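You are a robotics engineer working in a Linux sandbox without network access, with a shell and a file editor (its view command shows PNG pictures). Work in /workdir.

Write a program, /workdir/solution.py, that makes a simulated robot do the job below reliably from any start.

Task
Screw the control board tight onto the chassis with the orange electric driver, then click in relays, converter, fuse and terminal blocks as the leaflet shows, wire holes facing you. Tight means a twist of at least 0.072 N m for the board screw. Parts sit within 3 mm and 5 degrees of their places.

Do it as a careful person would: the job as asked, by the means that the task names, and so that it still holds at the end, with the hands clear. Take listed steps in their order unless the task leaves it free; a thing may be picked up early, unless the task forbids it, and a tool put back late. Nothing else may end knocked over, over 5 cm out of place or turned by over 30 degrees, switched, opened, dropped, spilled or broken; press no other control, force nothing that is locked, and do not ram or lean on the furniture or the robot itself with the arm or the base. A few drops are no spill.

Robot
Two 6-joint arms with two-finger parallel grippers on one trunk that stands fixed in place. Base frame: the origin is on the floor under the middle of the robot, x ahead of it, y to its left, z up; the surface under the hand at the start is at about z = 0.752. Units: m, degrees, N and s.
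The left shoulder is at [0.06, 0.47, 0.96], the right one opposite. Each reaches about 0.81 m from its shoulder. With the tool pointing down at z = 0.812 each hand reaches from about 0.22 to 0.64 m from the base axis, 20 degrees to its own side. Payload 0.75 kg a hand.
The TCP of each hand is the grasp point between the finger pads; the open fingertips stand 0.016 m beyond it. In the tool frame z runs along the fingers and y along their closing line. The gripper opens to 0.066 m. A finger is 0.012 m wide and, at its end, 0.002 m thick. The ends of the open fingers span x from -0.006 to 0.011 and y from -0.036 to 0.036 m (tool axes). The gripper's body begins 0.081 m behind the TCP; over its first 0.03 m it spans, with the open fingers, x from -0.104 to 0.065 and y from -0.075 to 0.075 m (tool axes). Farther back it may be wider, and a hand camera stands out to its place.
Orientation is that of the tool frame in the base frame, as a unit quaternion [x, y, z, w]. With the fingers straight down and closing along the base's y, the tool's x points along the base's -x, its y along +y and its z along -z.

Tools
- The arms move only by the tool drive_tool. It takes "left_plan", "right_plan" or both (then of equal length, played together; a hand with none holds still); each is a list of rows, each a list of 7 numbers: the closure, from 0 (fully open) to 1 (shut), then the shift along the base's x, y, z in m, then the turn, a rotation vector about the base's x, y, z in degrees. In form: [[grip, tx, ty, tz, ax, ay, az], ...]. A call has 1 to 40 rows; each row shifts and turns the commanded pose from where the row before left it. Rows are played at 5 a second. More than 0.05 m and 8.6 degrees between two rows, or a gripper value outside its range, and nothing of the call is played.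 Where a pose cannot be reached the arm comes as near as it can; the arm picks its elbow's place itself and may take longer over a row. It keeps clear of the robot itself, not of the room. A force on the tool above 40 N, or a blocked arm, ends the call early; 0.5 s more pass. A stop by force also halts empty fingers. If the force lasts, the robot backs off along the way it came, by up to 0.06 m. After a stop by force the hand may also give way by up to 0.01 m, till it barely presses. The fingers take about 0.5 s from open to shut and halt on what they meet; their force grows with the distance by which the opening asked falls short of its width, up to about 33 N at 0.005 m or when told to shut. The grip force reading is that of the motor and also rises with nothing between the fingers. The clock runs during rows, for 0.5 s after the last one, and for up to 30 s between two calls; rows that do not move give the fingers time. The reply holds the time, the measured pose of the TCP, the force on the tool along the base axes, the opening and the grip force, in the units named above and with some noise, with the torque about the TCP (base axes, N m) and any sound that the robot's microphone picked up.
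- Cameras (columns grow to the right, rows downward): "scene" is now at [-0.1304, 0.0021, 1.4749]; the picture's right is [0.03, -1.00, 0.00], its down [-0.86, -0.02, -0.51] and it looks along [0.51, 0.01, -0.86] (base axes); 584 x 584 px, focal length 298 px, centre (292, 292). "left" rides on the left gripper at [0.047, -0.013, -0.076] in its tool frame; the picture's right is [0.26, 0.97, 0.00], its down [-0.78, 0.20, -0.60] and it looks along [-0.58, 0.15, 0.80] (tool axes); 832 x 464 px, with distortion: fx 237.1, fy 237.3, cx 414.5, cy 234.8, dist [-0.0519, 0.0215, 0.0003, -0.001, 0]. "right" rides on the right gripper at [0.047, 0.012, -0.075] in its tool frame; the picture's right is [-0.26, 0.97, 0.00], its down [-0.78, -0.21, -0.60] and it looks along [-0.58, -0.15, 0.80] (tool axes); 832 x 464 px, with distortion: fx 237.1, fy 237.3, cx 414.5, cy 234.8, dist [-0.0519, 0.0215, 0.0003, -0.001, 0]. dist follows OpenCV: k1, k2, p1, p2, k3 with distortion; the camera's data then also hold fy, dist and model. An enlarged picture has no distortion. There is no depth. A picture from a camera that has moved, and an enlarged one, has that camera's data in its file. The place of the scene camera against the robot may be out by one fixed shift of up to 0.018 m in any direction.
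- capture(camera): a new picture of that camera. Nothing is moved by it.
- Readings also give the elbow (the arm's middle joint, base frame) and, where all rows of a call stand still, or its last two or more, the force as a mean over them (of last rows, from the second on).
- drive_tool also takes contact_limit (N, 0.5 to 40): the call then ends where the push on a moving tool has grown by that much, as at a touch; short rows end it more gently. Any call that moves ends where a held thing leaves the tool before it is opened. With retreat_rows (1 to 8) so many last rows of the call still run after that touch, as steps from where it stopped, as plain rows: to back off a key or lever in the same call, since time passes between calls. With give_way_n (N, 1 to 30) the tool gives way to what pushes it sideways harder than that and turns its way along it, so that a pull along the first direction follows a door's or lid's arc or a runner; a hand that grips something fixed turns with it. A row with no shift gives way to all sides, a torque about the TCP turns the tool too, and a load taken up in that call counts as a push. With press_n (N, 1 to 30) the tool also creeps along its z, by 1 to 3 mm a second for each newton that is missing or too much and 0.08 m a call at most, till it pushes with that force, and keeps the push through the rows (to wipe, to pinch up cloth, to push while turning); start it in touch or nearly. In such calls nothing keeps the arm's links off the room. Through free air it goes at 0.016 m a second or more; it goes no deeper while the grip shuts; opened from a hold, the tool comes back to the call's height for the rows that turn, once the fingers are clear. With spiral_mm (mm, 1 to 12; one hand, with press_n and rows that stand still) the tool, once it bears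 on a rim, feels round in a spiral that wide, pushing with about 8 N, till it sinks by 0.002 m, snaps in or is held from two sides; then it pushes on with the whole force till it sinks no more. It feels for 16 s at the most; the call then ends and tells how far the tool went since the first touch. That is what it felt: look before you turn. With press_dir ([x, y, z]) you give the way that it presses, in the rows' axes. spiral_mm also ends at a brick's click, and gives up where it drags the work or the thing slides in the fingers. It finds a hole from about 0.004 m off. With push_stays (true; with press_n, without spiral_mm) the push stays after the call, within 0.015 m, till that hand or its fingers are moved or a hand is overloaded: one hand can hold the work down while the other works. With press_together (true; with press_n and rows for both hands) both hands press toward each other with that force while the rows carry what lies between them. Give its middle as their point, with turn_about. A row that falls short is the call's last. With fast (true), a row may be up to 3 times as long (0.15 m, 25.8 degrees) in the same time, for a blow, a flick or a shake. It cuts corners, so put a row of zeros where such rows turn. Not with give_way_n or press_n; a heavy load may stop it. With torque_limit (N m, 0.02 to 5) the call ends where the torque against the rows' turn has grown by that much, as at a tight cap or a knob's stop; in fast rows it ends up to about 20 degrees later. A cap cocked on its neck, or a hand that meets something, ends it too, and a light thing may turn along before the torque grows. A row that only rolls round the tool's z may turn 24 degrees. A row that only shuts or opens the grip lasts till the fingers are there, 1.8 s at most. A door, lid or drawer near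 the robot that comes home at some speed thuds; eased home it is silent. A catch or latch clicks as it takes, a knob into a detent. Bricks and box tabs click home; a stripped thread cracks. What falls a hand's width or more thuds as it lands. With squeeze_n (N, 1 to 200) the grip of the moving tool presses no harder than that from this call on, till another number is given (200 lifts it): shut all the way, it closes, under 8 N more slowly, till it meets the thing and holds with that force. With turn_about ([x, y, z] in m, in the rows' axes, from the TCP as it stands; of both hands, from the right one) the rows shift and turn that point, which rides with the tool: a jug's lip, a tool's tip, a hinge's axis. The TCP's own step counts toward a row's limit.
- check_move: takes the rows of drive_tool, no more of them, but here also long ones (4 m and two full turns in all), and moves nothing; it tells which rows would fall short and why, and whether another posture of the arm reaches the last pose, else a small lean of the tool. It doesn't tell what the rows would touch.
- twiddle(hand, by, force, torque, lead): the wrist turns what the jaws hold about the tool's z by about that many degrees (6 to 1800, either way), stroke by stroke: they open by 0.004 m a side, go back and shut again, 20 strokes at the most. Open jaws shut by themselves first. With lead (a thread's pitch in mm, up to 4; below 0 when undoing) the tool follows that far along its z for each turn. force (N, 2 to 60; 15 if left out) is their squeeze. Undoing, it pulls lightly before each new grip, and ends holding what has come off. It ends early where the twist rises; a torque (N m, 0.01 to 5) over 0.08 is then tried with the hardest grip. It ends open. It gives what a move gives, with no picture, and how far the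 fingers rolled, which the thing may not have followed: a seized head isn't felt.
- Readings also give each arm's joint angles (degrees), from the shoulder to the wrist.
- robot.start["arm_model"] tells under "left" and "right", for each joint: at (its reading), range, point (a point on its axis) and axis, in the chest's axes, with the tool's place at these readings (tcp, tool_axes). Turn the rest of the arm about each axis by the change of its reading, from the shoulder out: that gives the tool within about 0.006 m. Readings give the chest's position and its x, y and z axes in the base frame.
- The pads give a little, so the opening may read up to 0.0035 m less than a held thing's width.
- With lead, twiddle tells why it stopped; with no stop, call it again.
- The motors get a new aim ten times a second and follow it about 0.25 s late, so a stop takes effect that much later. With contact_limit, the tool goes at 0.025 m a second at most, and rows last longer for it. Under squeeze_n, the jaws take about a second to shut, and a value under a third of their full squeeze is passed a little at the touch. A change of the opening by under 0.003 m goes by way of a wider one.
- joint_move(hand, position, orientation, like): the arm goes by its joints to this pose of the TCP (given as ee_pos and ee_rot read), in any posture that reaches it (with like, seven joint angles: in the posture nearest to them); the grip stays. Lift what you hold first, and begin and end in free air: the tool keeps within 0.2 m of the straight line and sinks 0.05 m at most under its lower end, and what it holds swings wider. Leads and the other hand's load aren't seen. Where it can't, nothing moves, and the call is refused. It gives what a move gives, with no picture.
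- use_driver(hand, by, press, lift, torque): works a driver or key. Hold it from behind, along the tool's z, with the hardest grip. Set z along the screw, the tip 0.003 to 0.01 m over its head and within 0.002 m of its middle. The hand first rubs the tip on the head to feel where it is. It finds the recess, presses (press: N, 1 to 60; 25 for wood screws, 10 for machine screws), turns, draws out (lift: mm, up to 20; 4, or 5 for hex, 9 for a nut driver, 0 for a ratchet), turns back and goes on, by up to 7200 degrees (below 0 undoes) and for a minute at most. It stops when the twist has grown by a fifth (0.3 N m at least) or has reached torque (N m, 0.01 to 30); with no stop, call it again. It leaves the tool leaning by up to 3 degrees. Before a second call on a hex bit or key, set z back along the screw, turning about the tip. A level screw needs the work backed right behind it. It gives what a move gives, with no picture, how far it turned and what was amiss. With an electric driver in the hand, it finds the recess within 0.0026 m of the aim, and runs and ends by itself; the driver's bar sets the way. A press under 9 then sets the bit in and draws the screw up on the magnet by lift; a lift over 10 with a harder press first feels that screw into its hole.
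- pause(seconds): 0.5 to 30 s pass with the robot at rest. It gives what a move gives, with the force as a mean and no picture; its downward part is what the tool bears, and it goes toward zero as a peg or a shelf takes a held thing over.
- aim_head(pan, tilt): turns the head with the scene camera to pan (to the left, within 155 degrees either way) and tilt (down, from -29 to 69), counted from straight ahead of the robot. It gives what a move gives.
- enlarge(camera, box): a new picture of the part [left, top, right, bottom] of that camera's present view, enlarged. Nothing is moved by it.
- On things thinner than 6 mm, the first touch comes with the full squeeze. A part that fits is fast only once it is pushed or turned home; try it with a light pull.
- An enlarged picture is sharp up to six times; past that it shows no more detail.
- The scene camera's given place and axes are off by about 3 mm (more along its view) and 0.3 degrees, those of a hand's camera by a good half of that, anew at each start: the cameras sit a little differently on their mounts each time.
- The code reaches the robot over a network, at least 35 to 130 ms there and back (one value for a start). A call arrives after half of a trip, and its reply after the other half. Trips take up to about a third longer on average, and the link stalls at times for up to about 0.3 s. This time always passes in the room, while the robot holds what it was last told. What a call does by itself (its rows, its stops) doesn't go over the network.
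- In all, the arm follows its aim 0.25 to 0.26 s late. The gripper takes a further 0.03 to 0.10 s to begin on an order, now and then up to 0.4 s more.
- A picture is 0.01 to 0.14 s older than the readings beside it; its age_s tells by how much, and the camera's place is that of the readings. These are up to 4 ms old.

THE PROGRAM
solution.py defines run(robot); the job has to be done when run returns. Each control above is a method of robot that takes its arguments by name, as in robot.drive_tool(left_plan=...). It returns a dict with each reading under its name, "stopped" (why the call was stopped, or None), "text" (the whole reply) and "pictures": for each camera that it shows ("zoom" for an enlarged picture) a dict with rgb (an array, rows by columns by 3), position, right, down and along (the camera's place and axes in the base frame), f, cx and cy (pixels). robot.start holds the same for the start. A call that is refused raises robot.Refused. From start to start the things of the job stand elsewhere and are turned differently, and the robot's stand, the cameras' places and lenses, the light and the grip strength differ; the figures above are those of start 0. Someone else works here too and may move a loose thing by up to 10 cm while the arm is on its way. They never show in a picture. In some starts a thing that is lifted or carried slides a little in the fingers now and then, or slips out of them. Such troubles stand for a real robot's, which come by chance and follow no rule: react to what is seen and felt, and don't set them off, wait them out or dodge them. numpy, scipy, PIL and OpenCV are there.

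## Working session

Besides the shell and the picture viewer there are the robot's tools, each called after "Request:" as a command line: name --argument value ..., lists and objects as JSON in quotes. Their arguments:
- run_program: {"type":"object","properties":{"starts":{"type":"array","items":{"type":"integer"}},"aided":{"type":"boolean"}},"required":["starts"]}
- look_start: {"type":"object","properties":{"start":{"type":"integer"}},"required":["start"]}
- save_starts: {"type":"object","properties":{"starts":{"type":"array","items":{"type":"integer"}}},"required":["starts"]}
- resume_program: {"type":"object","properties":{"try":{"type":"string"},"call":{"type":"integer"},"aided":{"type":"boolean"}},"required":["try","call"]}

Start 0 reads:
t: 0.0
left_ee_pos: [0.2986, 0.1898, 1.0861]
left_ee_rot: [0.001, 1.0, 0.005, -0.004]
left_contact_force: [-0.9, 0.6, 0.5]
left_ft_torque: [0.01, 0.01, -0.01]
left_opening: 0.0659
left_finger_force: 0.1
left_joint angles: [49.6, 2.5, 0.0, 82.0, 0.0, 96.4, 49.4]
left_elbow: [0.107, 0.4151, 1.2568]
right_ee_pos: [0.3289, -0.1271, 1.0406]
right_ee_rot: [-0.003, 1.0, -0.006, -0.005]
right_contact_force: [0.7, -0.7, 0.0]
right_ft_torque: [-0.01, -0.04, -0.01]
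right_opening: 0.0659
right_finger_force: 0.1
right_joint angles: [51.9, 15.8, 0.0, 72.7, 0.1, 92.4, 51.6]
right_elbow: [0.1461, -0.361, 1.2321]
chest position: [-0.0, -0.0002, 0.9601]
chest axes: [[1.0, 0.0, 0.0], [0.0, 1.0, 0.0], [0.0, 0.0, 1.0]]
head pan, tilt: [1.6, 59.3]
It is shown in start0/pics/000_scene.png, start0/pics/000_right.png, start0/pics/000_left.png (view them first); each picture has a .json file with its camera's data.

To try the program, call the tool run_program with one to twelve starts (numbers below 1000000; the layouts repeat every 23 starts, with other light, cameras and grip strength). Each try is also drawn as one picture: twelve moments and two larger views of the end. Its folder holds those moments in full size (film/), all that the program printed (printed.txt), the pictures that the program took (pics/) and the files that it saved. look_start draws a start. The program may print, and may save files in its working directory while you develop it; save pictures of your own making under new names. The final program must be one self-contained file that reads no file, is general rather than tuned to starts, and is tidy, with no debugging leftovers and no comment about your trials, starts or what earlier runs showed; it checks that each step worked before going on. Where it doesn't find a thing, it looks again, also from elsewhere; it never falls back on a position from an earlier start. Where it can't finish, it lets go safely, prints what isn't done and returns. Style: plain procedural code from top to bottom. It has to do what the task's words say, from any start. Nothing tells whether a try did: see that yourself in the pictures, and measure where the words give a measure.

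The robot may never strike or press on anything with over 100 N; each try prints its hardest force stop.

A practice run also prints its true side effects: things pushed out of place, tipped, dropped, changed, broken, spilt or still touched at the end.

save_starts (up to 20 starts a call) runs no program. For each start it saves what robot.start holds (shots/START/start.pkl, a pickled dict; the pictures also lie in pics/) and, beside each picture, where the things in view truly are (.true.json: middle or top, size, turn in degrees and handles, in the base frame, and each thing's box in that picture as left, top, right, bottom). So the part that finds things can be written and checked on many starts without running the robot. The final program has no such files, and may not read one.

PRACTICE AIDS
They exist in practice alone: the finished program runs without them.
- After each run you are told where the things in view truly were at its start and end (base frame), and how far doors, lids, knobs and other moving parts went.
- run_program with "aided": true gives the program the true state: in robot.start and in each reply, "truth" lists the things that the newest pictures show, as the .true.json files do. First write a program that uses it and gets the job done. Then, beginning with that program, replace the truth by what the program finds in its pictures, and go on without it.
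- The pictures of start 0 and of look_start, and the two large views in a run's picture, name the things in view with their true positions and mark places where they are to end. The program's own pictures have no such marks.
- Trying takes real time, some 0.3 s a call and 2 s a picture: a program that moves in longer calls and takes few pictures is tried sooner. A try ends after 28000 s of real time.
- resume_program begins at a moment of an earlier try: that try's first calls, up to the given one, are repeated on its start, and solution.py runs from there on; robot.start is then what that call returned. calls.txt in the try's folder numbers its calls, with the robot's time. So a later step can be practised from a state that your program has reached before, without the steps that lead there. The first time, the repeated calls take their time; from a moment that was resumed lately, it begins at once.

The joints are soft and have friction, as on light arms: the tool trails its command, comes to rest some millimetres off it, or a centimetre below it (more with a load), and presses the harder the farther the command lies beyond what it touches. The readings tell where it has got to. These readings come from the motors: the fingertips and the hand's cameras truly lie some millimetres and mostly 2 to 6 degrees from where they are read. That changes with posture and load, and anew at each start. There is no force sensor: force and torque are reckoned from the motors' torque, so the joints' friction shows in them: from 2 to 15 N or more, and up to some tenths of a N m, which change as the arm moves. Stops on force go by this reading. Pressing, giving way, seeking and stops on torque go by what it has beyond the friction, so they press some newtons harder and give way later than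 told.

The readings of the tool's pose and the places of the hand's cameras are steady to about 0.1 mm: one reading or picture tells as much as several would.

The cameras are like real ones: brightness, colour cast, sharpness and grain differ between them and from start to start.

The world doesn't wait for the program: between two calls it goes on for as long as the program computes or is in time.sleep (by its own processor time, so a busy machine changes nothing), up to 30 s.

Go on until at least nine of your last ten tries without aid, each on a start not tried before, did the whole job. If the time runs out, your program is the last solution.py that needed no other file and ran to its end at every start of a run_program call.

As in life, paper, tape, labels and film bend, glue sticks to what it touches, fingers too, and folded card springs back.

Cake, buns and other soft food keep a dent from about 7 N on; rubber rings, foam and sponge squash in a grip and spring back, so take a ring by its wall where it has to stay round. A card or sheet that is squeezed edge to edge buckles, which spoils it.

```bash
cd /workdir; ls -laR . | head -50; nproc; free -g; python3 -c "import cv2, numpy, scipy; print(cv2.__version__, numpy.__version__, scipy.__version__)"
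```

```text
.:
total 16
drwxr-xr-x  4 agent agent 4096 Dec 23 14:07 .
drwxr-xr-x 22 root  root  4096 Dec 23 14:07 ..
drwxr-xr-x  2 agent agent 4096 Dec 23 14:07 pics
drwxr-xr-x  3 agent agent 4096 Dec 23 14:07 start0

./pics:
total 8
drwxr-xr-x 2 agent agent 4096 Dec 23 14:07 .
drwxr-xr-x 4 agent agent 4096 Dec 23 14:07 ..

./start0:
total 12
drwxr-xr-x 3 agent agent 4096 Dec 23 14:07 .
drwxr-xr-x 4 agent agent 4096 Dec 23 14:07 ..
drwxr-xr-x 2 agent agent 4096 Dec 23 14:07 pics

./start0/pics:
total 1584
drwxr-xr-x 2 agent agent   4096 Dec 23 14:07 .
drwxr-xr-x 3 agent agent   4096 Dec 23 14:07 ..
-rw-r--r-- 1 agent agent    276 Jan  1  1970 000_left.json
-rw-r--r-- 1 agent agent 519559 Jan  1  1970 000_left.png
-rw-r--r-- 1 agent agent    276 Jan  1  1970 000_right.json
-rw-r--r-- 1 agent agent 584781 Jan  1  1970 000_right.png
-rw-r--r-- 1 agent agent    199 Jan  1  1970 000_scene.json
-rw-r--r-- 1 agent agent 495095 Jan  1  1970 000_scene.png
2
               total        used        free      shared  buff/cache   available
Mem:               3           0           3           0           0           3
Swap:              0           0           0
4.12.0 2.3.5 1.16.1
```

View /workdir/start0/pics/000_scene.png

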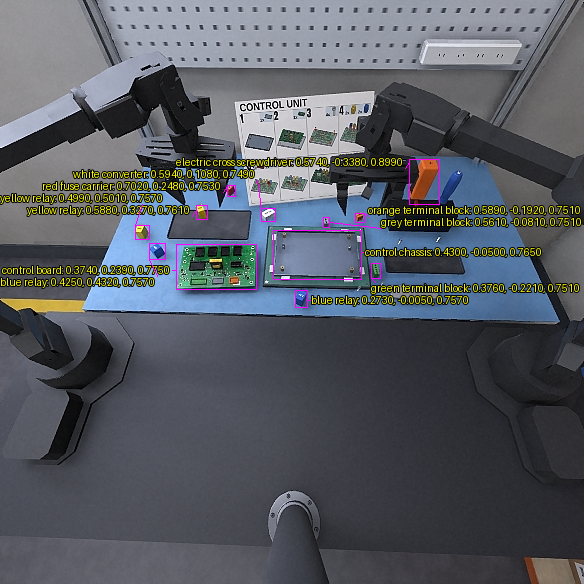

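View /workdir/start0/pics/000_right.png

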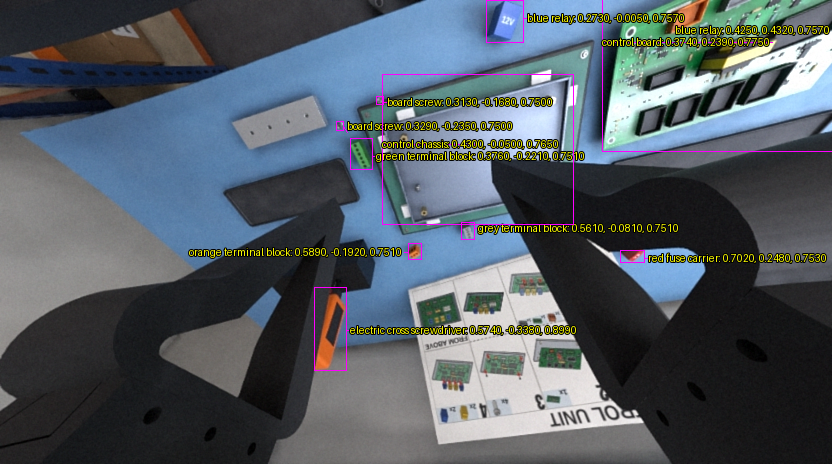

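View /workdir/start0/pics/000_left.png

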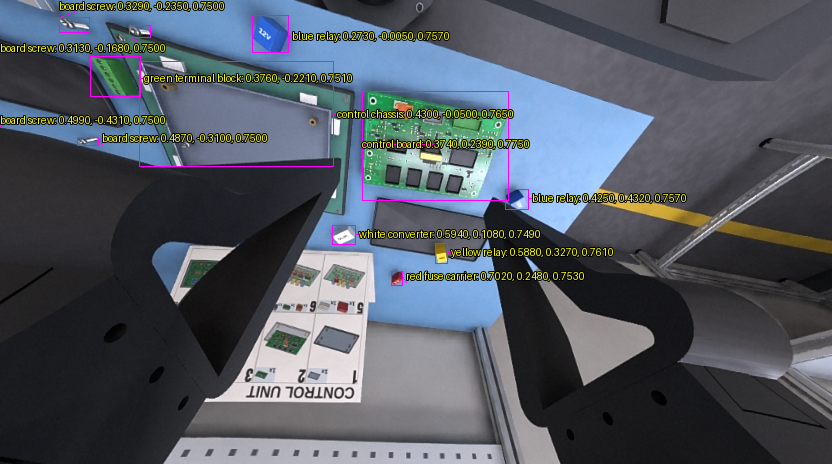

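Request:
save_starts --starts '[0,1,2,3,4,5,6,7,8,9,10,11,12,13,14,15,16,17,18,19]'

```text
shots/0: start.pkl, pics/000_scene.true.json, pics/000_right.true.json, pics/000_left.true.json
shots/1: start.pkl, pics/000_scene.true.json, pics/000_right.true.json, pics/000_left.true.json
shots/2: start.pkl, pics/000_scene.true.json, pics/000_right.true.json, pics/000_left.true.json
shots/3: start.pkl, pics/000_scene.true.json, pics/000_right.true.json, pics/000_left.true.json
shots/4: start.pkl, pics/000_scene.true.json, pics/000_right.true.json, pics/000_left.true.json
shots/5: start.pkl, pics/000_scene.true.json, pics/000_right.true.json, pics/000_left.true.json
shots/6: start.pkl, pics/000_scene.true.json, pics/000_right.true.json, pics/000_left.true.json
shots/7: start.pkl, pics/000_scene.true.json, pics/000_right.true.json, pics/000_left.true.json
shots/8: start.pkl, pics/000_scene.true.json, pics/000_right.true.json, pics/000_left.true.json
shots/9: start.pkl, pics/000_scene.true.json, pics/000_right.true.json, pics/000_left.true.json
shots/10: start.pkl, pics/000_scene.true.json, pics/000_right.true.json, pics/000_left.true.json
shots/11: start.pkl, pics/000_scene.true.json, pics/000_right.true.json, pics/000_left.true.json
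shots/12: start.pkl, pics/000_scene.true.json, pics/000_right.true.json, pics/000_left.true.json
shots/13: start.pkl, pics/000_scene.true.json, pics/000_right.true.json, pics/000_left.true.json
shots/14: start.pkl, pics/000_scene.true.json, pics/000_right.true.json, pics/000_left.true.json
shots/15: start.pkl, pics/000_scene.true.json, pics/000_right.true.json, pics/000_left.true.json
shots/16: start.pkl, pics/000_scene.true.json, pics/000_right.true.json, pics/000_left.true.json
shots/17: start.pkl, pics/000_scene.true.json, pics/000_right.true.json, pics/000_left.true.json
shots/18: start.pkl, pics/000_scene.true.json, pics/000_right.true.json, pics/000_left.true.json
shots/19: start.pkl, pics/000_scene.true.json, pics/000_right.true.json, pics/000_left.true.json
```

```bash
cd /workdir; cat start0/pics/*.json; ls -R shots | head -40
```

```text
{"position": [0.2517, 0.1771, 1.1618], "right": [-0.2537, 0.9671, 0.0148], "down": [0.7824, 0.1962, 0.5911], "along": [0.5688, 0.1616, -0.8065], "f": 237.1, "cx": 414.5, "cy": 234.8, "fy": 237.3, "dist": [-0.0519, 0.0215, 0.0003, -0.001, 0], "model": "radial", "age_s": 0.029}{"position": [0.282, -0.1139, 1.1165], "right": [0.2517, 0.9678, -0.0133], "down": [0.7831, -0.1956, 0.5905], "along": [0.5687, -0.159, -0.807], "f": 237.1, "cx": 414.5, "cy": 234.8, "fy": 237.3, "dist": [-0.0519, 0.0215, 0.0003, -0.001, 0], "model": "radial", "age_s": 0.019}{"position": [-0.1304, 0.0021, 1.4749], "right": [0.0276, -0.9996, 0.0], "down": [-0.8596, -0.0237, -0.5105], "along": [0.5103, 0.0141, -0.8599], "f": 297.6, "cx": 292.0, "cy": 292.0, "age_s": 0.044}shots:
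0
1
10
11
12
13
14
15
16
17
18
19
2
3
4
5
6
7
8
9

shots/0:
pics
start.pkl

shots/0/pics:
000_left.json
000_left.png
000_left.true.json
000_right.json
000_right.png
000_right.true.json
000_scene.json
000_scene.png
000_scene.true.json

shots/1:
pics
start.pkl
```

Request:
save_starts --starts '[20,21,22]'

```text
shots/20: start.pkl, pics/000_scene.true.json, pics/000_right.true.json, pics/000_left.true.json
shots/21: start.pkl, pics/000_scene.true.json, pics/000_right.true.json, pics/000_left.true.json
shots/22: start.pkl, pics/000_scene.true.json, pics/000_right.true.json, pics/000_left.true.json
```

```bash
cd /workdir; cat shots/0/pics/000_scene.true.json; echo; cat shots/0/pics/000_left.true.json; echo; python3 -c "
import pickle
d=pickle.load(open('shots/0/start.pkl','rb'))
for k,v in d.items():
    if k!='pictures': print(k,':',v)
for k,v in d['pictures'].items():
    print(k,{a:(b if a!='rgb' else b.shape) for a,b in v.items()})
"
```

```text
{"time_s": 0.0, "things": [{"name": "control board", "centre": [0.374, 0.239, 0.775], "size": [0.22, 0.15, 0.03], "yaw": -86.0, "tilt": 0, "foot_top_z": [0.76, 0.79], "box": [176, 244, 256, 289]}, {"name": "board screw", "centre": [0.487, -0.31, 0.75], "size": [0.009, 0.009, 0.02], "yaw": 18.0, "tilt": 0, "foot_top_z": [0.74, 0.76]}, {"name": "board screw", "centre": [0.313, -0.168, 0.75], "size": [0.009, 0.009, 0.02], "yaw": 0.0, "tilt": 0, "foot_top_z": [0.74, 0.76]}, {"name": "board screw", "centre": [0.329, -0.235, 0.75], "size": [0.009, 0.009, 0.02], "yaw": 98.0, "tilt": 0, "foot_top_z": [0.74, 0.76]}, {"name": "board screw", "centre": [0.499, -0.431, 0.75], "size": [0.009, 0.009, 0.02], "yaw": 150.0, "tilt": 0, "foot_top_z": [0.74, 0.76]}, {"name": "blue relay", "centre": [0.425, 0.432, 0.757], "size": [0.021, 0.028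, 0.035], "yaw": 49.0, "tilt": 0, "foot_top_z": [0.74, 0.775], "box": [149, 243, 165, 259]}, {"name": "yellow relay", "centre": [0.588, 0.327, 0.761], "size": [0.021, 0.028, 0.035], "yaw": -63.0, "tilt": 0, "foot_top_z": [0.744, 0.779], "box": [196, 205, 207, 219]}, {"name": "yellow relay", "centre": [0.499, 0.501, 0.757], "size": [0.021, 0.028, 0.035], "yaw": -95.0, "tilt": 0, "foot_top_z": [0.74, 0.775], "box": [135, 225, 149, 239]}, {"name": "blue relay", "centre": [0.273, -0.005, 0.757], "size": [0.021, 0.028, 0.035], "yaw": 63.0, "tilt": 0, "foot_top_z": [0.74, 0.775], "box": [295, 290, 307, 307]}, {"name": "white converter", "centre": [0.594, 0.108, 0.749], "size": [0.04, 0.025, 0.018], "yaw": 131.0, "tilt": 0, "foot_top_z": [0.74, 0.758], "box": [261, 208, 275, 221]}, {"name": "red fuse carrier", "centre": [0.702, 0.248, 0.753], "size": [0.028, 0.012, 0.026], "yaw": -32.0, "tilt": 0, "foot_top_z": [0.74, 0.766], "box": [227, 185, 235, 196]}, {"name": "grey terminal block", "centre": [0.561, -0.081, 0.751], "size": [0.026, 0.014, 0.022], "yaw": -171.0, "tilt": 0, "foot_top_z": [0.74, 0.762], "box": [323, 217, 329, 227]}, {"name": "green terminal block", "centre": [0.376, -0.221, 0.751], "size": [0.04, 0.014, 0.022], "yaw": 4.0, "tilt": 0, "foot_top_z": [0.74, 0.762], "box": [371, 263, 380, 278]}, {"name": "orange terminal block", "centre": [0.589, -0.192, 0.751], "size": [0.02, 0.014, 0.022], "yaw": -65.0, "tilt": 0, "foot_top_z": [0.74, 0.762], "box": [355, 213, 364, 222]}, {"name": "control chassis", "centre": [0.43, -0.05, 0.765], "size": [0.25, 0.17, 0.027], "yaw": -90.0, "tilt": 0, "foot_top_z": [0.752, 0.779], "box": [273, 230, 361, 279]}, {"name": "electric cross screwdriver", "centre": [0.574, -0.338, 0.899], "size": [0.042, 0.042, 0.134], "yaw": -90.0, "tilt":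 0, "foot_top_z": [0.832, 0.966], "box": [409, 159, 439, 204]}]}
{"time_s": 0.0, "things": [{"name": "control board", "centre": [0.374, 0.239, 0.775], "size": [0.22, 0.15, 0.03], "yaw": -86.0, "tilt": 0, "foot_top_z": [0.76, 0.79], "box": [362, 91, 508, 200]}, {"name": "board screw", "centre": [0.487, -0.31, 0.75], "size": [0.009, 0.009, 0.02], "yaw": 18.0, "tilt": 0, "foot_top_z": [0.74, 0.76], "box": [77, 137, 98, 145]}, {"name": "board screw", "centre": [0.313, -0.168, 0.75], "size": [0.009, 0.009, 0.02], "yaw": 0.0, "tilt": 0, "foot_top_z": [0.74, 0.76], "box": [129, 25, 150, 37]}, {"name": "board screw", "centre": [0.329, -0.235, 0.75], "size": [0.009, 0.009, 0.02], "yaw": 98.0, "tilt": 0, "foot_top_z": [0.74, 0.76], "box": [59, 17, 89, 32]}, {"name": "board screw", "centre": [0.499, -0.431, 0.75], "size": [0.009, 0.009, 0.02], "yaw": 150.0, "tilt": 0, "foot_top_z": [0.74, 0.76], "box": [-52, 117, -13, 127]}, {"name": "blue relay", "centre": [0.425, 0.432, 0.757], "size": [0.021, 0.028, 0.035], "yaw": 49.0, "tilt": 0, "foot_top_z": [0.74, 0.775], "box": [505, 189, 528, 209]}, {"name": "yellow relay", "centre": [0.588, 0.327, 0.761], "size": [0.021, 0.028, 0.035], "yaw": -63.0, "tilt": 0, "foot_top_z": [0.744, 0.779], "box": [435, 243, 447, 263]}, {"name": "yellow relay", "centre": [0.499, 0.501, 0.757], "size": [0.021, 0.028, 0.035], "yaw": -95.0, "tilt": 0, "foot_top_z": [0.74, 0.775]}, {"name": "blue relay", "centre": [0.273, -0.005, 0.757], "size": [0.021, 0.028, 0.035], "yaw": 63.0, "tilt": 0, "foot_top_z": [0.74, 0.775], "box": [252, 15, 288, 52]}, {"name": "white converter", "centre": [0.594, 0.108, 0.749], "size": [0.04, 0.025, 0.018], "yaw": 131.0, "tilt": 0, "foot_top_z": [0.74, 0.758], "box": [332, 225, 355, 244]}, {"name": "red fuse carrier", "centre": [0.702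, 0.248, 0.753], "size": [0.028, 0.012, 0.026], "yaw": -32.0, "tilt": 0, "foot_top_z": [0.74, 0.766], "box": [391, 271, 402, 285]}, {"name": "grey terminal block", "centre": [0.561, -0.081, 0.751], "size": [0.026, 0.014, 0.022], "yaw": -171.0, "tilt": 0, "foot_top_z": [0.74, 0.762]}, {"name": "green terminal block", "centre": [0.376, -0.221, 0.751], "size": [0.04, 0.014, 0.022], "yaw": 4.0, "tilt": 0, "foot_top_z": [0.74, 0.762], "box": [90, 56, 140, 96]}, {"name": "orange terminal block", "centre": [0.589, -0.192, 0.751], "size": [0.02, 0.014, 0.022], "yaw": -65.0, "tilt": 0, "foot_top_z": [0.74, 0.762]}, {"name": "control chassis", "centre": [0.43, -0.05, 0.765], "size": [0.25, 0.17, 0.027], "yaw": -90.0, "tilt": 0, "foot_top_z": [0.752, 0.779], "box": [139, 61, 333, 166]}, {"name": "electric cross screwdriver", "centre": [0.574, -0.338, 0.899], "size": [0.042, 0.042, 0.134], "yaw": -90.0, "tilt": 0, "foot_top_z": [0.832, 0.966]}]}
stopped : None
text : t: 0.0
left_ee_pos: [0.2986, 0.1898, 1.0861]
left_ee_rot: [0.001, 1.0, 0.005, -0.004]
left_contact_force: [-0.9, 0.6, 0.5]
left_ft_torque: [0.01, 0.01, -0.01]
left_opening: 0.0659
left_finger_force: 0.1
left_joint angles: [49.6, 2.5, 0.0, 82.0, 0.0, 96.4, 49.4]
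left_elbow: [0.107, 0.4151, 1.2568]
right_ee_pos: [0.3289, -0.1271, 1.0406]
right_ee_rot: [-0.003, 1.0, -0.006, -0.005]
right_contact_force: [0.7, -0.7, 0.0]
right_ft_torque: [-0.01, -0.04, -0.01]
right_opening: 0.0659
right_finger_force: 0.1
right_joint angles: [51.9, 15.8, 0.0, 72.7, 0.1, 92.4, 51.6]
right_elbow: [0.1461, -0.361, 1.2321]
chest position: [-0.0, -0.0002, 0.9601]
chest axes: [[1.0, 0.0, 0.0], [0.0, 1.0, 0.0], [0.0, 0.0, 1.0]]
head pan, tilt: [1.6, 59.3]
t : 0.0
left_ee_pos : [0.2986, 0.1898, 1.0861]
left_ee_rot : [0.001, 1.0, 0.005, -0.004]
left_contact_force : [-0.9, 0.6, 0.5]
left_ft_torque : [0.01, 0.01, -0.01]
left_opening : 0.0659
left_finger_force : 0.1
left_joint angles : [49.6, 2.5, 0.0, 82.0, 0.0, 96.4, 49.4]
left_elbow : [0.107, 0.4151, 1.2568]
right_ee_pos : [0.3289, -0.1271, 1.0406]
right_ee_rot : [-0.003, 1.0, -0.006, -0.005]
right_contact_force : [0.7, -0.7, 0.0]
right_ft_torque : [-0.01, -0.04, -0.01]
right_opening : 0.0659
right_finger_force : 0.1
right_joint angles : [51.9, 15.8, 0.0, 72.7, 0.1, 92.4, 51.6]
right_elbow : [0.1461, -0.361, 1.2321]
chest position : [-0.0, -0.0002, 0.9601]
chest axes : [[1.0, 0.0, 0.0], [0.0, 1.0, 0.0], [0.0, 0.0, 1.0]]
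head pan, tilt : [1.6, 59.3]
arm_model : {'left': {'at': [49.57, 2.47, 0.0, 82.02, 0.03, 96.37, 49.41], 'range': [[-175.0, 175.0], [-104.0, 70.0], [0.0, 0.0], [2.0, 178.0], [-175.0, 175.0], [-105.0, 126.0], [-175.0, 175.0]], 'point': [[0.06, 0.47, -0.048], [0.06, 0.47, 0.0], [0.06, 0.47, 0.0], [0.107, 0.4149, 0.2972], [0.2361, 0.2633, 0.3163], [0.3006, 0.1876, 0.3259], [0.2996, 0.1887, 0.2212]], 'axis': [[0.0, 0.0, -1.0], [0.7612, 0.6485, 0.0], [0.0, 0.0, 0.0], [0.7612, 0.6485, 0.0], [-0.6455, 0.7577, -0.096], [0.7612, 0.6485, -0.0005], [0.0102, -0.0111, 0.9999]], 'slides': [False, False, False, False, False, False, False], 'tcp': [0.2987, 0.1898, 0.1262], 'tool_axes': [[-1.0, 0.002, 0.0094], [0.0021, 0.9999, 0.0111], [-0.0094, 0.0111, -0.9999]]}, 'right': {'at': [51.89, 15.78, 0.0, 72.7, 0.05, 92.43, 51.58], 'range': [[-175.0, 175.0], [-104.0, 70.0], [0.0, 0.0], [2.0, 178.0], [-175.0, 175.0], [-105.0, 126.0], [-175.0, 175.0]], 'point': [[0.06, -0.47, -0.0481], [0.06, -0.47, 0.0], [0.06, -0.47, 0.0], [0.1457, -0.3607, 0.2725], [0.2691, -0.2034, 0.2778], [0.3308, -0.1247, 0.2804], [0.3297, -0.126, 0.1757]], 'axis': [[0.0, 0.0, 1.0], [-0.7868, 0.6172, 0.0], [0.0, 0.0, 0.0], [-0.7868, 0.6172, 0.0], [0.617, 0.7865, 0.0264], [-0.7868, 0.6172, 0.0009], [-0.0106, -0.012, -0.9999]], 'slides': [False, False, False, False, False, False, False], 'tcp': [0.3288, -0.1271, 0.0807], 'tool_axes': [[-0.9999, -0.0045, 0.0098], [-0.0046, 0.9999, -0.012], [-0.0098, -0.012, -0.9999]]}}
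scene {'position': array([-0.1304,  0.0021,  1.4749]), 'right': array([ 0.0276, -0.9996,  0.    ]), 'down': array([-0.8596, -0.0237, -0.5105]), 'along': array([ 0.5103,  0.0141, -0.8599]), 'f': 297.6, 'cx': 292.0, 'cy': 292.0, 'age_s': 0.044, 'rgb': (584, 584, 3)}
right {'position': array([ 0.282 , -0.1139,  1.1165]), 'right': array([ 0.2517,  0.9678, -0.0133]), 'down': array([ 0.7831, -0.1956,  0.5905]), 'along': array([ 0.5687, -0.159 , -0.807 ]), 'f': 237.1, 'cx': 414.5, 'cy': 234.8, 'fy': 237.3, 'dist': array([-0.0519,  0.0215,  0.0003, -0.001 ,  0.    ]), 'model': 'radial', 'age_s': 0.019, 'rgb': (464, 832, 3)}
left {'position': array([0.2517, 0.1771, 1.1618]), 'right': array([-0.2537,  0.9671,  0.0148]), 'down': array([0.7824, 0.1962, 0.5911]), 'along': array([ 0.5688,  0.1616, -0.8065]), 'f': 237.1, 'cx': 414.5, 'cy': 234.8, 'fy': 237.3, 'dist': array([-0.0519,  0.0215,  0.0003, -0.001 ,  0.    ]), 'model': 'radial', 'age_s': 0.029, 'rgb': (464, 832, 3)}
```

```bash
cd /workdir; mkdir -p dev view; cat > dev/all.py <<'E'
import json,pickle,numpy as np,cv2
for s in range(23):
    things={}
    L=[]
    for c in ['scene','left','right']:
        for t in json.load(open(f'shots/{s}/pics/000_{c}.true.json'))['things']:
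            k=(t['name'],tuple(t['centre']))
            if k not in things: things[k]=t
    print('start',s)
    for k,t in things.items():
        print('   ',t['name'],t['centre'],t['size'] if s==0 else '',t['yaw'],t['tilt'],t['foot_top_z'])
ims=[]
for s in range(23):
    d=pickle.load(open(f'shots/{s}/start.pkl','rb'))
    im=d['pictures']['scene']['rgb'][80:340,50:560,::-1].copy()
    cv2.putText(im,str(s),(5,20),0,0.7,(0,255,255),2)
    ims.append(im)
ims.append(ims[0]*0)
for j in range(2):
    cv2.imwrite(f'view/all{j}.png',np.vstack([np.hstack(ims[j*12+i*3:j*12+i*3+3]) for i in range(4)]))
E
python3 dev/all.py
```

```text
start 0
    control board [0.374, 0.239, 0.775] [0.22, 0.15, 0.03] -86.0 0 [0.76, 0.79]
    board screw [0.487, -0.31, 0.75] [0.009, 0.009, 0.02] 18.0 0 [0.74, 0.76]
    board screw [0.313, -0.168, 0.75] [0.009, 0.009, 0.02] 0.0 0 [0.74, 0.76]
    board screw [0.329, -0.235, 0.75] [0.009, 0.009, 0.02] 98.0 0 [0.74, 0.76]
    board screw [0.499, -0.431, 0.75] [0.009, 0.009, 0.02] 150.0 0 [0.74, 0.76]
    blue relay [0.425, 0.432, 0.757] [0.021, 0.028, 0.035] 49.0 0 [0.74, 0.775]
    yellow relay [0.588, 0.327, 0.761] [0.021, 0.028, 0.035] -63.0 0 [0.744, 0.779]
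    yellow relay [0.499, 0.501, 0.757] [0.021, 0.028, 0.035] -95.0 0 [0.74, 0.775]
    blue relay [0.273, -0.005, 0.757] [0.021, 0.028, 0.035] 63.0 0 [0.74, 0.775]
    white converter [0.594, 0.108, 0.749] [0.04, 0.025, 0.018] 131.0 0 [0.74, 0.758]
    red fuse carrier [0.702, 0.248, 0.753] [0.028, 0.012, 0.026] -32.0 0 [0.74, 0.766]
    grey terminal block [0.561, -0.081, 0.751] [0.026, 0.014, 0.022] -171.0 0 [0.74, 0.762]
    green terminal block [0.376, -0.221, 0.751] [0.04, 0.014, 0.022] 4.0 0 [0.74, 0.762]
    orange terminal block [0.589, -0.192, 0.751] [0.02, 0.014, 0.022] -65.0 0 [0.74, 0.762]
    control chassis [0.43, -0.05, 0.765] [0.25, 0.17, 0.027] -90.0 0 [0.752, 0.779]
    electric cross screwdriver [0.574, -0.338, 0.899] [0.042, 0.042, 0.134] -90.0 0 [0.832, 0.966]
start 1
    control board [0.448, 0.295, 0.775]  -102.0 0 [0.76, 0.79]
    board screw [0.377, -0.092, 0.75]  133.0 0 [0.74, 0.76]
    board screw [0.458, -0.408, 0.75]  139.0 0 [0.74, 0.76]
    board screw [0.368, 0.062, 0.75]  137.0 0 [0.74, 0.76]
    board screw [0.44, -0.443, 0.75]  134.0 0 [0.74, 0.76]
    blue relay [0.688, 0.117, 0.757]  98.0 0 [0.74, 0.775]
    yellow relay [0.398, 0.012, 0.757]  -17.0 0 [0.74, 0.775]
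    yellow relay [0.75, 0.306, 0.757]  -28.0 0 [0.74, 0.775]
    blue relay [0.614, 0.486, 0.757]  141.0 0 [0.74, 0.775]
    white converter [0.626, 0.346, 0.753]  25.0 0 [0.744, 0.762]
    red fuse carrier [0.535, 0.497, 0.753]  112.0 0 [0.74, 0.766]
    grey terminal block [0.45, -0.238, 0.751]  -22.0 0 [0.74, 0.762]
    green terminal block [0.507, -0.213, 0.755]  -118.0 0 [0.744, 0.766]
    orange terminal block [0.366, -0.14, 0.751]  171.0 0 [0.74, 0.762]
    control chassis [0.53, 0.0, 0.765]  -90.0 0 [0.752, 0.779]
    terminal tray [0.516, -0.271, 0.744]  -90.0 0 [0.74, 0.749]
start 2
    control board [0.351, 0.364, 0.775]  -96.0 0 [0.76, 0.79]
    board screw [0.389, -0.276, 0.747]  98.0 81 [0.74, 0.755]
    board screw [0.262, -0.013, 0.75]  18.0 0 [0.74, 0.76]
    board screw [0.574, -0.07, 0.75]  -171.0 0 [0.74, 0.76]
    blue relay [0.57, 0.473, 0.761]  161.0 0 [0.744, 0.779]
    yellow relay [0.51, 0.415, 0.761]  159.0 0 [0.744, 0.779]
    yellow relay [0.566, 0.252, 0.757]  103.0 0 [0.74, 0.775]
    blue relay [0.597, -0.001, 0.757]  -41.0 0 [0.74, 0.775]
    white converter [0.425, 0.638, 0.749]  -74.0 0 [0.74, 0.758]
    red fuse carrier [0.605, 0.175, 0.753]  163.0 0 [0.74, 0.766]
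    grey terminal block [0.302, -0.048, 0.751]  101.0 0 [0.74, 0.762]
    green terminal block [0.296, -0.378, 0.751]  133.0 0 [0.74, 0.762]
    orange terminal block [0.359, -0.106, 0.751]  -35.0 0 [0.74, 0.762]
    control chassis [0.43, 0.1, 0.765]  -90.0 0 [0.752, 0.779]
    electric cross screwdriver [0.574, -0.187, 0.899]  -90.0 0 [0.832, 0.966]Traceback (most recent call last):
  File "/workdir/dev/all.py", line 11, in <module>
    print('   ',t['name'],t['centre'],t['size'] if s==0 else '',t['yaw'],t['tilt'],t['foot_top_z'])
                                                                ~^^^^^^^
KeyError: 'yaw'
```

View /workdir/view/all0.png

```text
The path /workdir/view/all0.png does not exist. Please provide a valid path.
```

View /workdir/view/all1.png

```text
The path /workdir/view/all1.png does not exist. Please provide a valid path.
```

```bash
cd /workdir; cat > dev/all.py <<'E'
import json,pickle,numpy as np,cv2
ab={'control board':'B','board screw':'s','blue relay':'bR','yellow relay':'yR','white converter':'conv','red fuse carrier':'fuse','grey terminal block':'gyT','green terminal block':'gnT','orange terminal block':'oT','control chassis':'C','electric cross screwdriver':'D'}
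for s in range(23):
    things={}
    for c in ['scene','left','right']:
        for t in json.load(open(f'shots/{s}/pics/000_{c}.true.json'))['things']:
            k=(t['name'],tuple(t.get('centre',t.get('top',[0]))))
            if k not in things: things[k]=t
    o=[]
    for k,t in things.items():
        if t['name'] in ab:
            c=t['centre']
            o.append(f"{ab[t['name']]}({c[0]*100:.0f},{c[1]*100:.0f}"+(f",y{t['yaw']:.0f}" if ab[t['name']] in 'BCD' else '')+(f",T{t['tilt']}" if t['tilt'] else '')+")")
        else: o.append(str(t))
    print(s,' '.join(o))
ims=[]
for s in range(23):
    d=pickle.load(open(f'shots/{s}/start.pkl','rb'))
    im=d['pictures']['scene']['rgb'][80:340,50:560,::-1].copy()
    cv2.putText(im,str(s),(5,20),0,0.7,(0,255,255),2)
    ims.append(im)
ims.append(ims[0]*0)
for j in range(2):
    cv2.imwrite(f'view/all{j}.png',np.vstack([np.hstack(ims[j*12+i*3:j*12+i*3+3]) for i in range(4)]))
E
python3 dev/all.py
```

```text
0 B(37,24,y-86) s(49,-31) s(31,-17) s(33,-24) s(50,-43) bR(42,43) yR(59,33) yR(50,50) bR(27,-0) conv(59,11) fuse(70,25) gyT(56,-8) gnT(38,-22) oT(59,-19) C(43,-5,y-90) D(57,-34,y-90)
1 B(45,30,y-102) s(38,-9) s(46,-41) s(37,6) s(44,-44) bR(69,12) yR(40,1) yR(75,31) bR(61,49) conv(63,35) fuse(54,50) gyT(45,-24) gnT(51,-21) oT(37,-14) C(53,0,y-90) {'name': 'terminal tray', 'centre': [0.516, -0.271, 0.744], 'size': [0.23, 0.08, 0.009], 'yaw': -90.0, 'tilt': 0, 'foot_top_z': [0.74, 0.749], 'box': [320, 321, 381, 340]}
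2 B(35,36,y-96) s(39,-28,T81) s(26,-1) s(57,-7) bR(57,47) yR(51,42) yR(57,25) bR(60,-0) conv(42,64) fuse(60,18) gyT(30,-5) gnT(30,-38) oT(36,-11) C(43,10,y-90) D(57,-19,y-90) {'name': 'way bar (green end pushed in: it drives in; red: o', 'centre': [0.569, -0.187, 0.848], 'moves': 'slides', 'axis': [-1.0, 0.0, -0.01], 'now': 0.005, 'shut_open': [-0.005, 0.005]}
3 B(39,32,y-92) s(29,10) s(40,-49) s(30,-36) s(39,-43) bR(60,32) yR(63,9) yR(46,46) bR(55,36) conv(70,19) fuse(59,52) gyT(33,-5) gnT(55,-38) oT(51,-18) D(62,-29,y-90) {'name': 'way bar (green end pushed in: it drives in; red: o', 'centre': [0.619, -0.288, 0.848], 'moves': 'slides', 'axis': [-1.0, 0.0, -0.01], 'now': 0.005, 'shut_open': [-0.005, 0.005]}
4 B(35,29,y-86) s(57,-23) s(42,-47) s(37,-25) s(56,-15) bR(63,-1) yR(28,0) yR(56,23) bR(29,12) conv(65,23) fuse(51,29) gyT(39,-52) gnT(29,-19) oT(48,-52) C(43,-5,y-90) D(57,-34,y-90)
5 B(36,33,y-87) s(37,-46) s(60,-13) s(40,-45) bR(57,20) yR(46,50) yR(58,50) bR(72,40) conv(57,35) fuse(65,6) gyT(36,-17) gnT(34,-8) C(48,0,y-90) {'name': 'relay tray', 'centre': [0.573, 0.313, 0.744], 'size': [0.26, 0.125, 0.009], 'yaw': -93.0, 'tilt': 0, 'foot_top_z': [0.74, 0.749], 'box': [181, 235, 249, 260]} {'name': 'terminal tray', 'centre': [0.474, -0.295, 0.744], 'size': [0.23, 0.08, 0.009], 'yaw': -88.0, 'tilt': 0, 'foot_top_z': [0.74, 0.749], 'box': [336, 257, 398, 275]} D(62,-29,y-90)
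6 B(46,23,y-97) s(36,-51) s(40,-22) s(36,-20) s(39,-13) bR(66,32) yR(38,-4) yR(65,24) bR(61,38) conv(51,41) fuse(67,17) gyT(55,-56) gnT(43,-42) oT(45,-24) C(53,-5,y-90) {'name': 'terminal tray', 'centre': [0.515, -0.37, 0.744], 'size': [0.23, 0.08, 0.009], 'yaw': -90.0, 'tilt': 0, 'foot_top_z': [0.74, 0.749], 'box': [342, 317, 406, 340]}
7 B(37,36,y-91) s(29,-34) s(42,-24) s(31,-6) s(29,-38) bR(58,10) yR(30,21) yR(50,28) bR(47,57) conv(64,37) fuse(56,39) gyT(40,-41) gnT(51,-13) oT(42,-15) C(43,5,y-90) D(57,-24,y-90)
8 B(36,26,y-90) s(35,12) s(26,-6) s(27,-3) bR(56,-10) yR(65,23) yR(56,20) bR(59,-3) conv(47,43) fuse(42,12) gyT(51,-39) gnT(46,-32) oT(43,-56) C(43,-5,y-90) {'name': 'relay tray', 'centre': [0.535, 0.27, 0.744], 'size': [0.26, 0.125, 0.009], 'yaw': -90.0, 'tilt': 0, 'foot_top_z': [0.74, 0.749], 'box': [151, 258, 236, 292]} D(57,-34,y-90)
9 B(42,41,y-90) s(35,25) s(36,-1) bR(62,19) yR(30,35) yR(43,27) bR(58,51) conv(65,39) fuse(47,55) gyT(34,-26) gnT(36,-32) oT(39,-40) C(48,10,y-90) D(62,-19,y-90) {'name': 'terminal tray', 'centre': [0.465, -0.22, 0.744], 'size': [0.23, 0.08, 0.009], 'yaw': -90.0, 'tilt': 0, 'foot_top_z': [0.74, 0.749], 'box': [348, 297, 426, 324]} {'name': 'way bar (green end pushed in: it drives in; red: o', 'centre': [0.619, -0.187, 0.848], 'moves': 'slides', 'axis': [-1.0, 0.0, -0.01], 'now': 0.005, 'shut_open': [-0.005, 0.005]}
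10 B(40,30,y-94) s(42,-17) s(34,-11) bR(50,52) yR(63,26) yR(55,30) bR(62,38) conv(73,34) fuse(44,48) gyT(39,-30) gnT(58,-17) oT(55,-26) C(48,0,y-90) {'name': 'relay tray', 'centre': [0.585, 0.32, 0.744], 'size': [0.26, 0.125, 0.009], 'yaw': -90.0, 'tilt': 0, 'foot_top_z': [0.74, 0.749], 'box': [185, 261, 250, 284]} D(62,-29,y-90) {'name': 'terminal tray', 'centre': [0.465, -0.32, 0.744], 'size': [0.23, 0.08, 0.009], 'yaw': -90.0, 'tilt': 0, 'foot_top_z': [0.74, 0.749], 'box': [342, 286, 403, 303]}
11 B(38,39,y-93) s(62,2) s(43,-8) s(34,-34) s(60,-0,T13) bR(73,50) yR(56,43) yR(56,51) bR(57,56) conv(63,10) fuse(67,44) gyT(34,3) gnT(54,-24) oT(62,-11) {'name': 'terminal tray', 'centre': [0.465, -0.22, 0.744], 'size': [0.23, 0.08, 0.009], 'yaw': -90.0, 'tilt': 0, 'foot_top_z': [0.74, 0.749], 'box': [345, 338, 422, 366]} D(62,-19,y-90)
12 B(32,16,y-90) s(45,-46) s(26,-31) s(30,-33) s(35,-41) bR(66,18) yR(59,-13) yR(58,-2) bR(68,25) conv(39,30) fuse(57,-9) gyT(29,-55) gnT(56,-23) oT(38,-33) D(57,-44,y-90) {'name': 'way bar (green end pushed in: it drives in; red: o', 'centre': [0.569, -0.438, 0.848], 'moves': 'slides', 'axis': [-1.0, 0.0, -0.01], 'now': 0.005, 'shut_open': [-0.005, 0.005]}
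13 B(37,45,y-89) s(51,-28) s(40,-32) s(26,-24) s(32,-6) bR(56,61) yR(55,45) yR(57,40) bR(48,59) conv(55,34) fuse(66,46) gyT(32,-27) gnT(49,-18) oT(49,-36) C(43,10,y-90) D(57,-19,y-90)
14 B(34,28,y-91) s(26,-15) s(40,-52) s(53,-21) s(42,-33) bR(62,14) yR(57,-6) yR(74,29) bR(55,29) conv(47,46) fuse(46,12) gyT(36,-37) gnT(57,-17) oT(34,-22) {'name': 'relay tray', 'centre': [0.52, 0.272, 0.744], 'size': [0.26, 0.125, 0.009], 'yaw': -90.0, 'tilt': 0, 'foot_top_z': [0.74, 0.749], 'box': [164, 269, 245, 299]} C(43,-5,y-90)
15 B(39,33,y-100) s(36,-48) s(45,-27) s(40,-29) s(54,-39) bR(50,50) yR(55,23) yR(68,34) bR(60,38) conv(74,39) fuse(62,1) gyT(34,-14) gnT(34,-38) oT(40,-22) C(48,0,y-90) D(62,-29,y-90)
16 B(39,29,y-81) s(44,-29) s(32,-20) s(30,-8) bR(42,46) yR(61,12) yR(71,40) bR(71,26) conv(57,36) fuse(61,-4) gyT(42,-17) gnT(54,-31) oT(32,-37) C(48,0,y-90) {'name': 'relay tray', 'centre': [0.577, 0.31, 0.744], 'size': [0.26, 0.125, 0.009], 'yaw': -89.0, 'tilt': 0, 'foot_top_z': [0.74, 0.749], 'box': [178, 210, 252, 236]} D(62,-29,y-90)
17 B(40,36,y-75) s(36,-37) s(54,-24) bR(63,8) yR(60,30) yR(46,56) bR(61,55) conv(58,39) fuse(64,18) gyT(63,3) gnT(55,-33) oT(32,-31) C(48,5,y-90) {'name': 'relay tray', 'centre': [0.611, 0.361, 0.744], 'size': [0.26, 0.125, 0.009], 'yaw': -99.0, 'tilt': 0, 'foot_top_z': [0.74, 0.749], 'box': [206, 288, 269, 318]} D(62,-24,y-90) {'name': 'terminal tray', 'centre': [0.456, -0.279, 0.744], 'size': [0.23, 0.08, 0.009], 'yaw': -93.0, 'tilt': 0, 'foot_top_z': [0.74, 0.749], 'box': [358, 333, 424, 361]}
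18 B(36,31,y-78) s(46,-44) s(54,-18) s(48,-26) s(30,-40) bR(27,14) yR(57,25) yR(59,50) bR(71,29) conv(58,9) fuse(61,-1) gyT(50,-33) gnT(57,-10) oT(50,-41) C(43,0,y-90) D(57,-29,y-90)
19 B(41,45,y-87) s(35,-5) s(36,-2) s(42,-11) s(57,-7) bR(52,64) yR(74,39) yR(60,42) bR(56,51) conv(64,20) fuse(34,17) gyT(36,-28) gnT(48,-39) oT(55,-34) {'name': 'relay tray', 'centre': [0.585, 0.42, 0.744], 'size': [0.26, 0.125, 0.009], 'yaw': -90.0, 'tilt': 0, 'foot_top_z': [0.74, 0.749], 'box': [176, 276, 246, 303]} C(48,10,y-90)
20 B(42,31,y-91) s(60,-18) s(40,-39) s(30,-28) bR(60,40) yR(61,22) yR(60,53) bR(75,33) conv(68,45) fuse(57,17) gyT(35,-12) gnT(40,-31) oT(36,-16) C(48,0,y-90) D(62,-29,y-90) {'name': 'terminal tray', 'centre': [0.465, -0.32, 0.744], 'size': [0.23, 0.08, 0.009], 'yaw': -90.0, 'tilt': 0, 'foot_top_z': [0.74, 0.749], 'box': [360, 281, 439, 303]}
21 B(35,18,y-92) s(56,-22) s(29,-61) s(29,-28) s(48,-33) bR(56,-4) yR(62,-15) yR(59,31) bR(63,8) conv(50,20) fuse(29,-2) gyT(27,-51) gnT(61,-25) oT(34,-54) {'name': 'relay tray', 'centre': [0.513, 0.142, 0.744], 'size': [0.26, 0.125, 0.009], 'yaw': -94.0, 'tilt': 0, 'foot_top_z': [0.74, 0.749], 'box': [169, 241, 241, 277]} C(43,-15,y-90)
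22 B(42,31,y-93) s(31,-25) s(48,-17) bR(33,14) yR(61,34) yR(60,40) bR(75,25) conv(70,38) fuse(32,-1) gyT(34,-38) gnT(63,-16) oT(48,-39) {'name': 'relay tray', 'centre': [0.588, 0.308, 0.744], 'size': [0.26, 0.125, 0.009], 'yaw': -89.0, 'tilt': 0, 'foot_top_z': [0.74, 0.749], 'box': [178, 281, 254, 307]} C(48,0,y-90) D(62,-29,y-90)
```

View /workdir/view/all0.png

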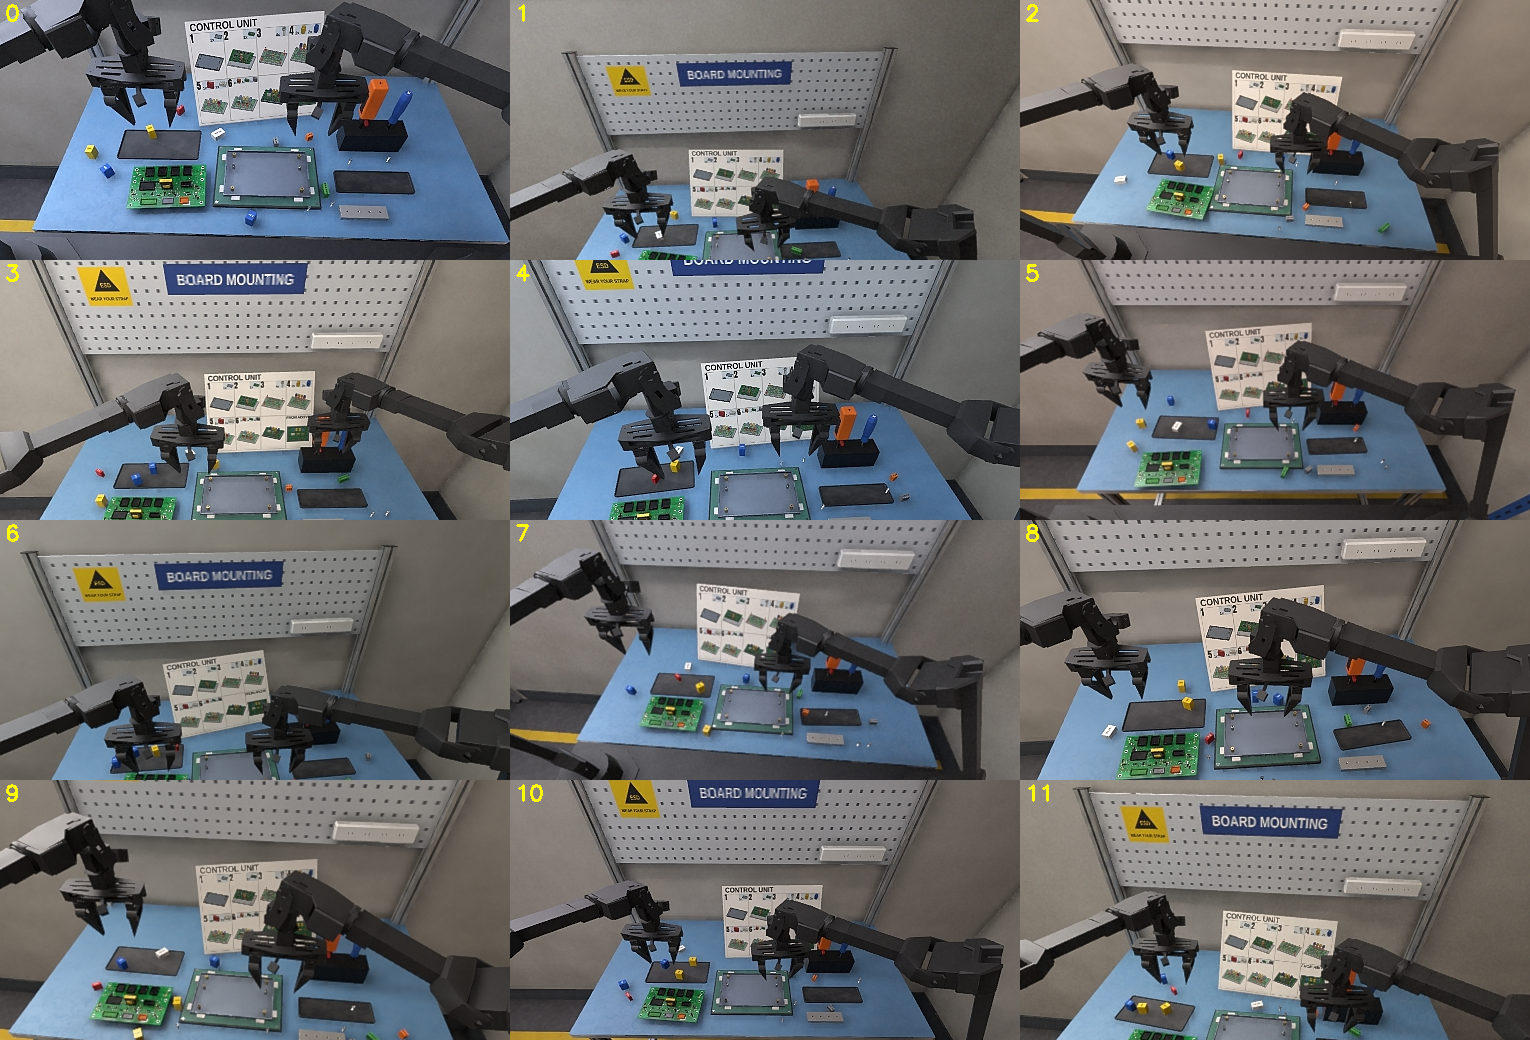

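View /workdir/view/all1.png

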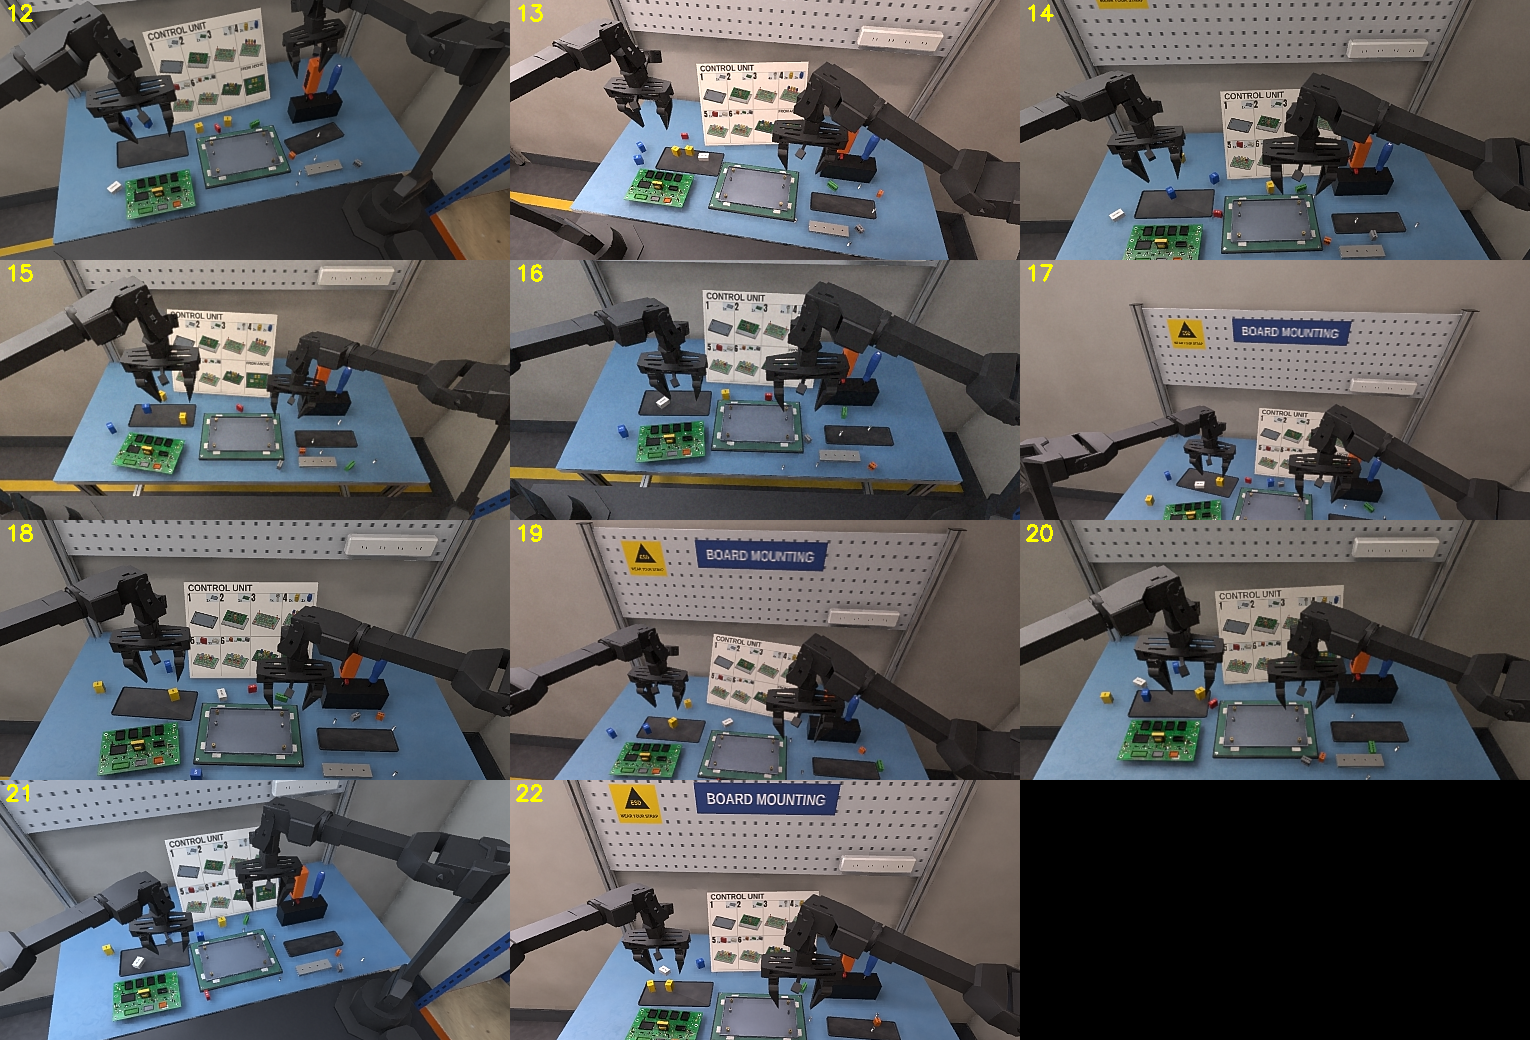

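```bash
cd /workdir; cat > solution.py <<'E'
import numpy as np, cv2, pickle, time
def proj(p,P):
    d=np.array(P)-p['position']
    z=d@p['along']
    return np.array([p['cx']+p['f']*(d@p['right'])/z,p['cy']+p['f']*(d@p['down'])/z])
def run(robot):
    print([m for m in dir(robot) if not m.startswith('_')])
    r=robot.drive_tool(left_plan=[[0,-0.005,0.045,0.01,0,0,0]]*10,right_plan=[[0,-0.005,-0.049,0.008,0,0,0]]*10)
    print(r['text']); print(r.keys(), r['pictures'].keys())
    r=robot.aim_head(pan=0,tilt=50)
    print(r['text']); print(r['pictures'].keys())
    r=robot.capture(camera='scene')
    print(r['text']); print(r.get('truth'))
    p=r['pictures']['scene']
    for P,h in [([0.76,-0.03,0.87],90),([0.374,0.239,0.77],55),([0.43,-0.05,0.77],60),([0.574,-0.36,0.85],50),([0.35,-0.3,0.75],50),([0.6,0.2,0.75],50),([0.57,-0.14,0.75],40)]:
        u,v=proj(p,P)
        r=robot.enlarge(camera='scene',box=[int(u-h),int(v-h),int(u+h),int(v+h)])
        print(r['text'], {k:(v if k!='rgb' else v.shape) for k,v in r['pictures']['zoom'].items()})
E
```

```text
(no output)
```

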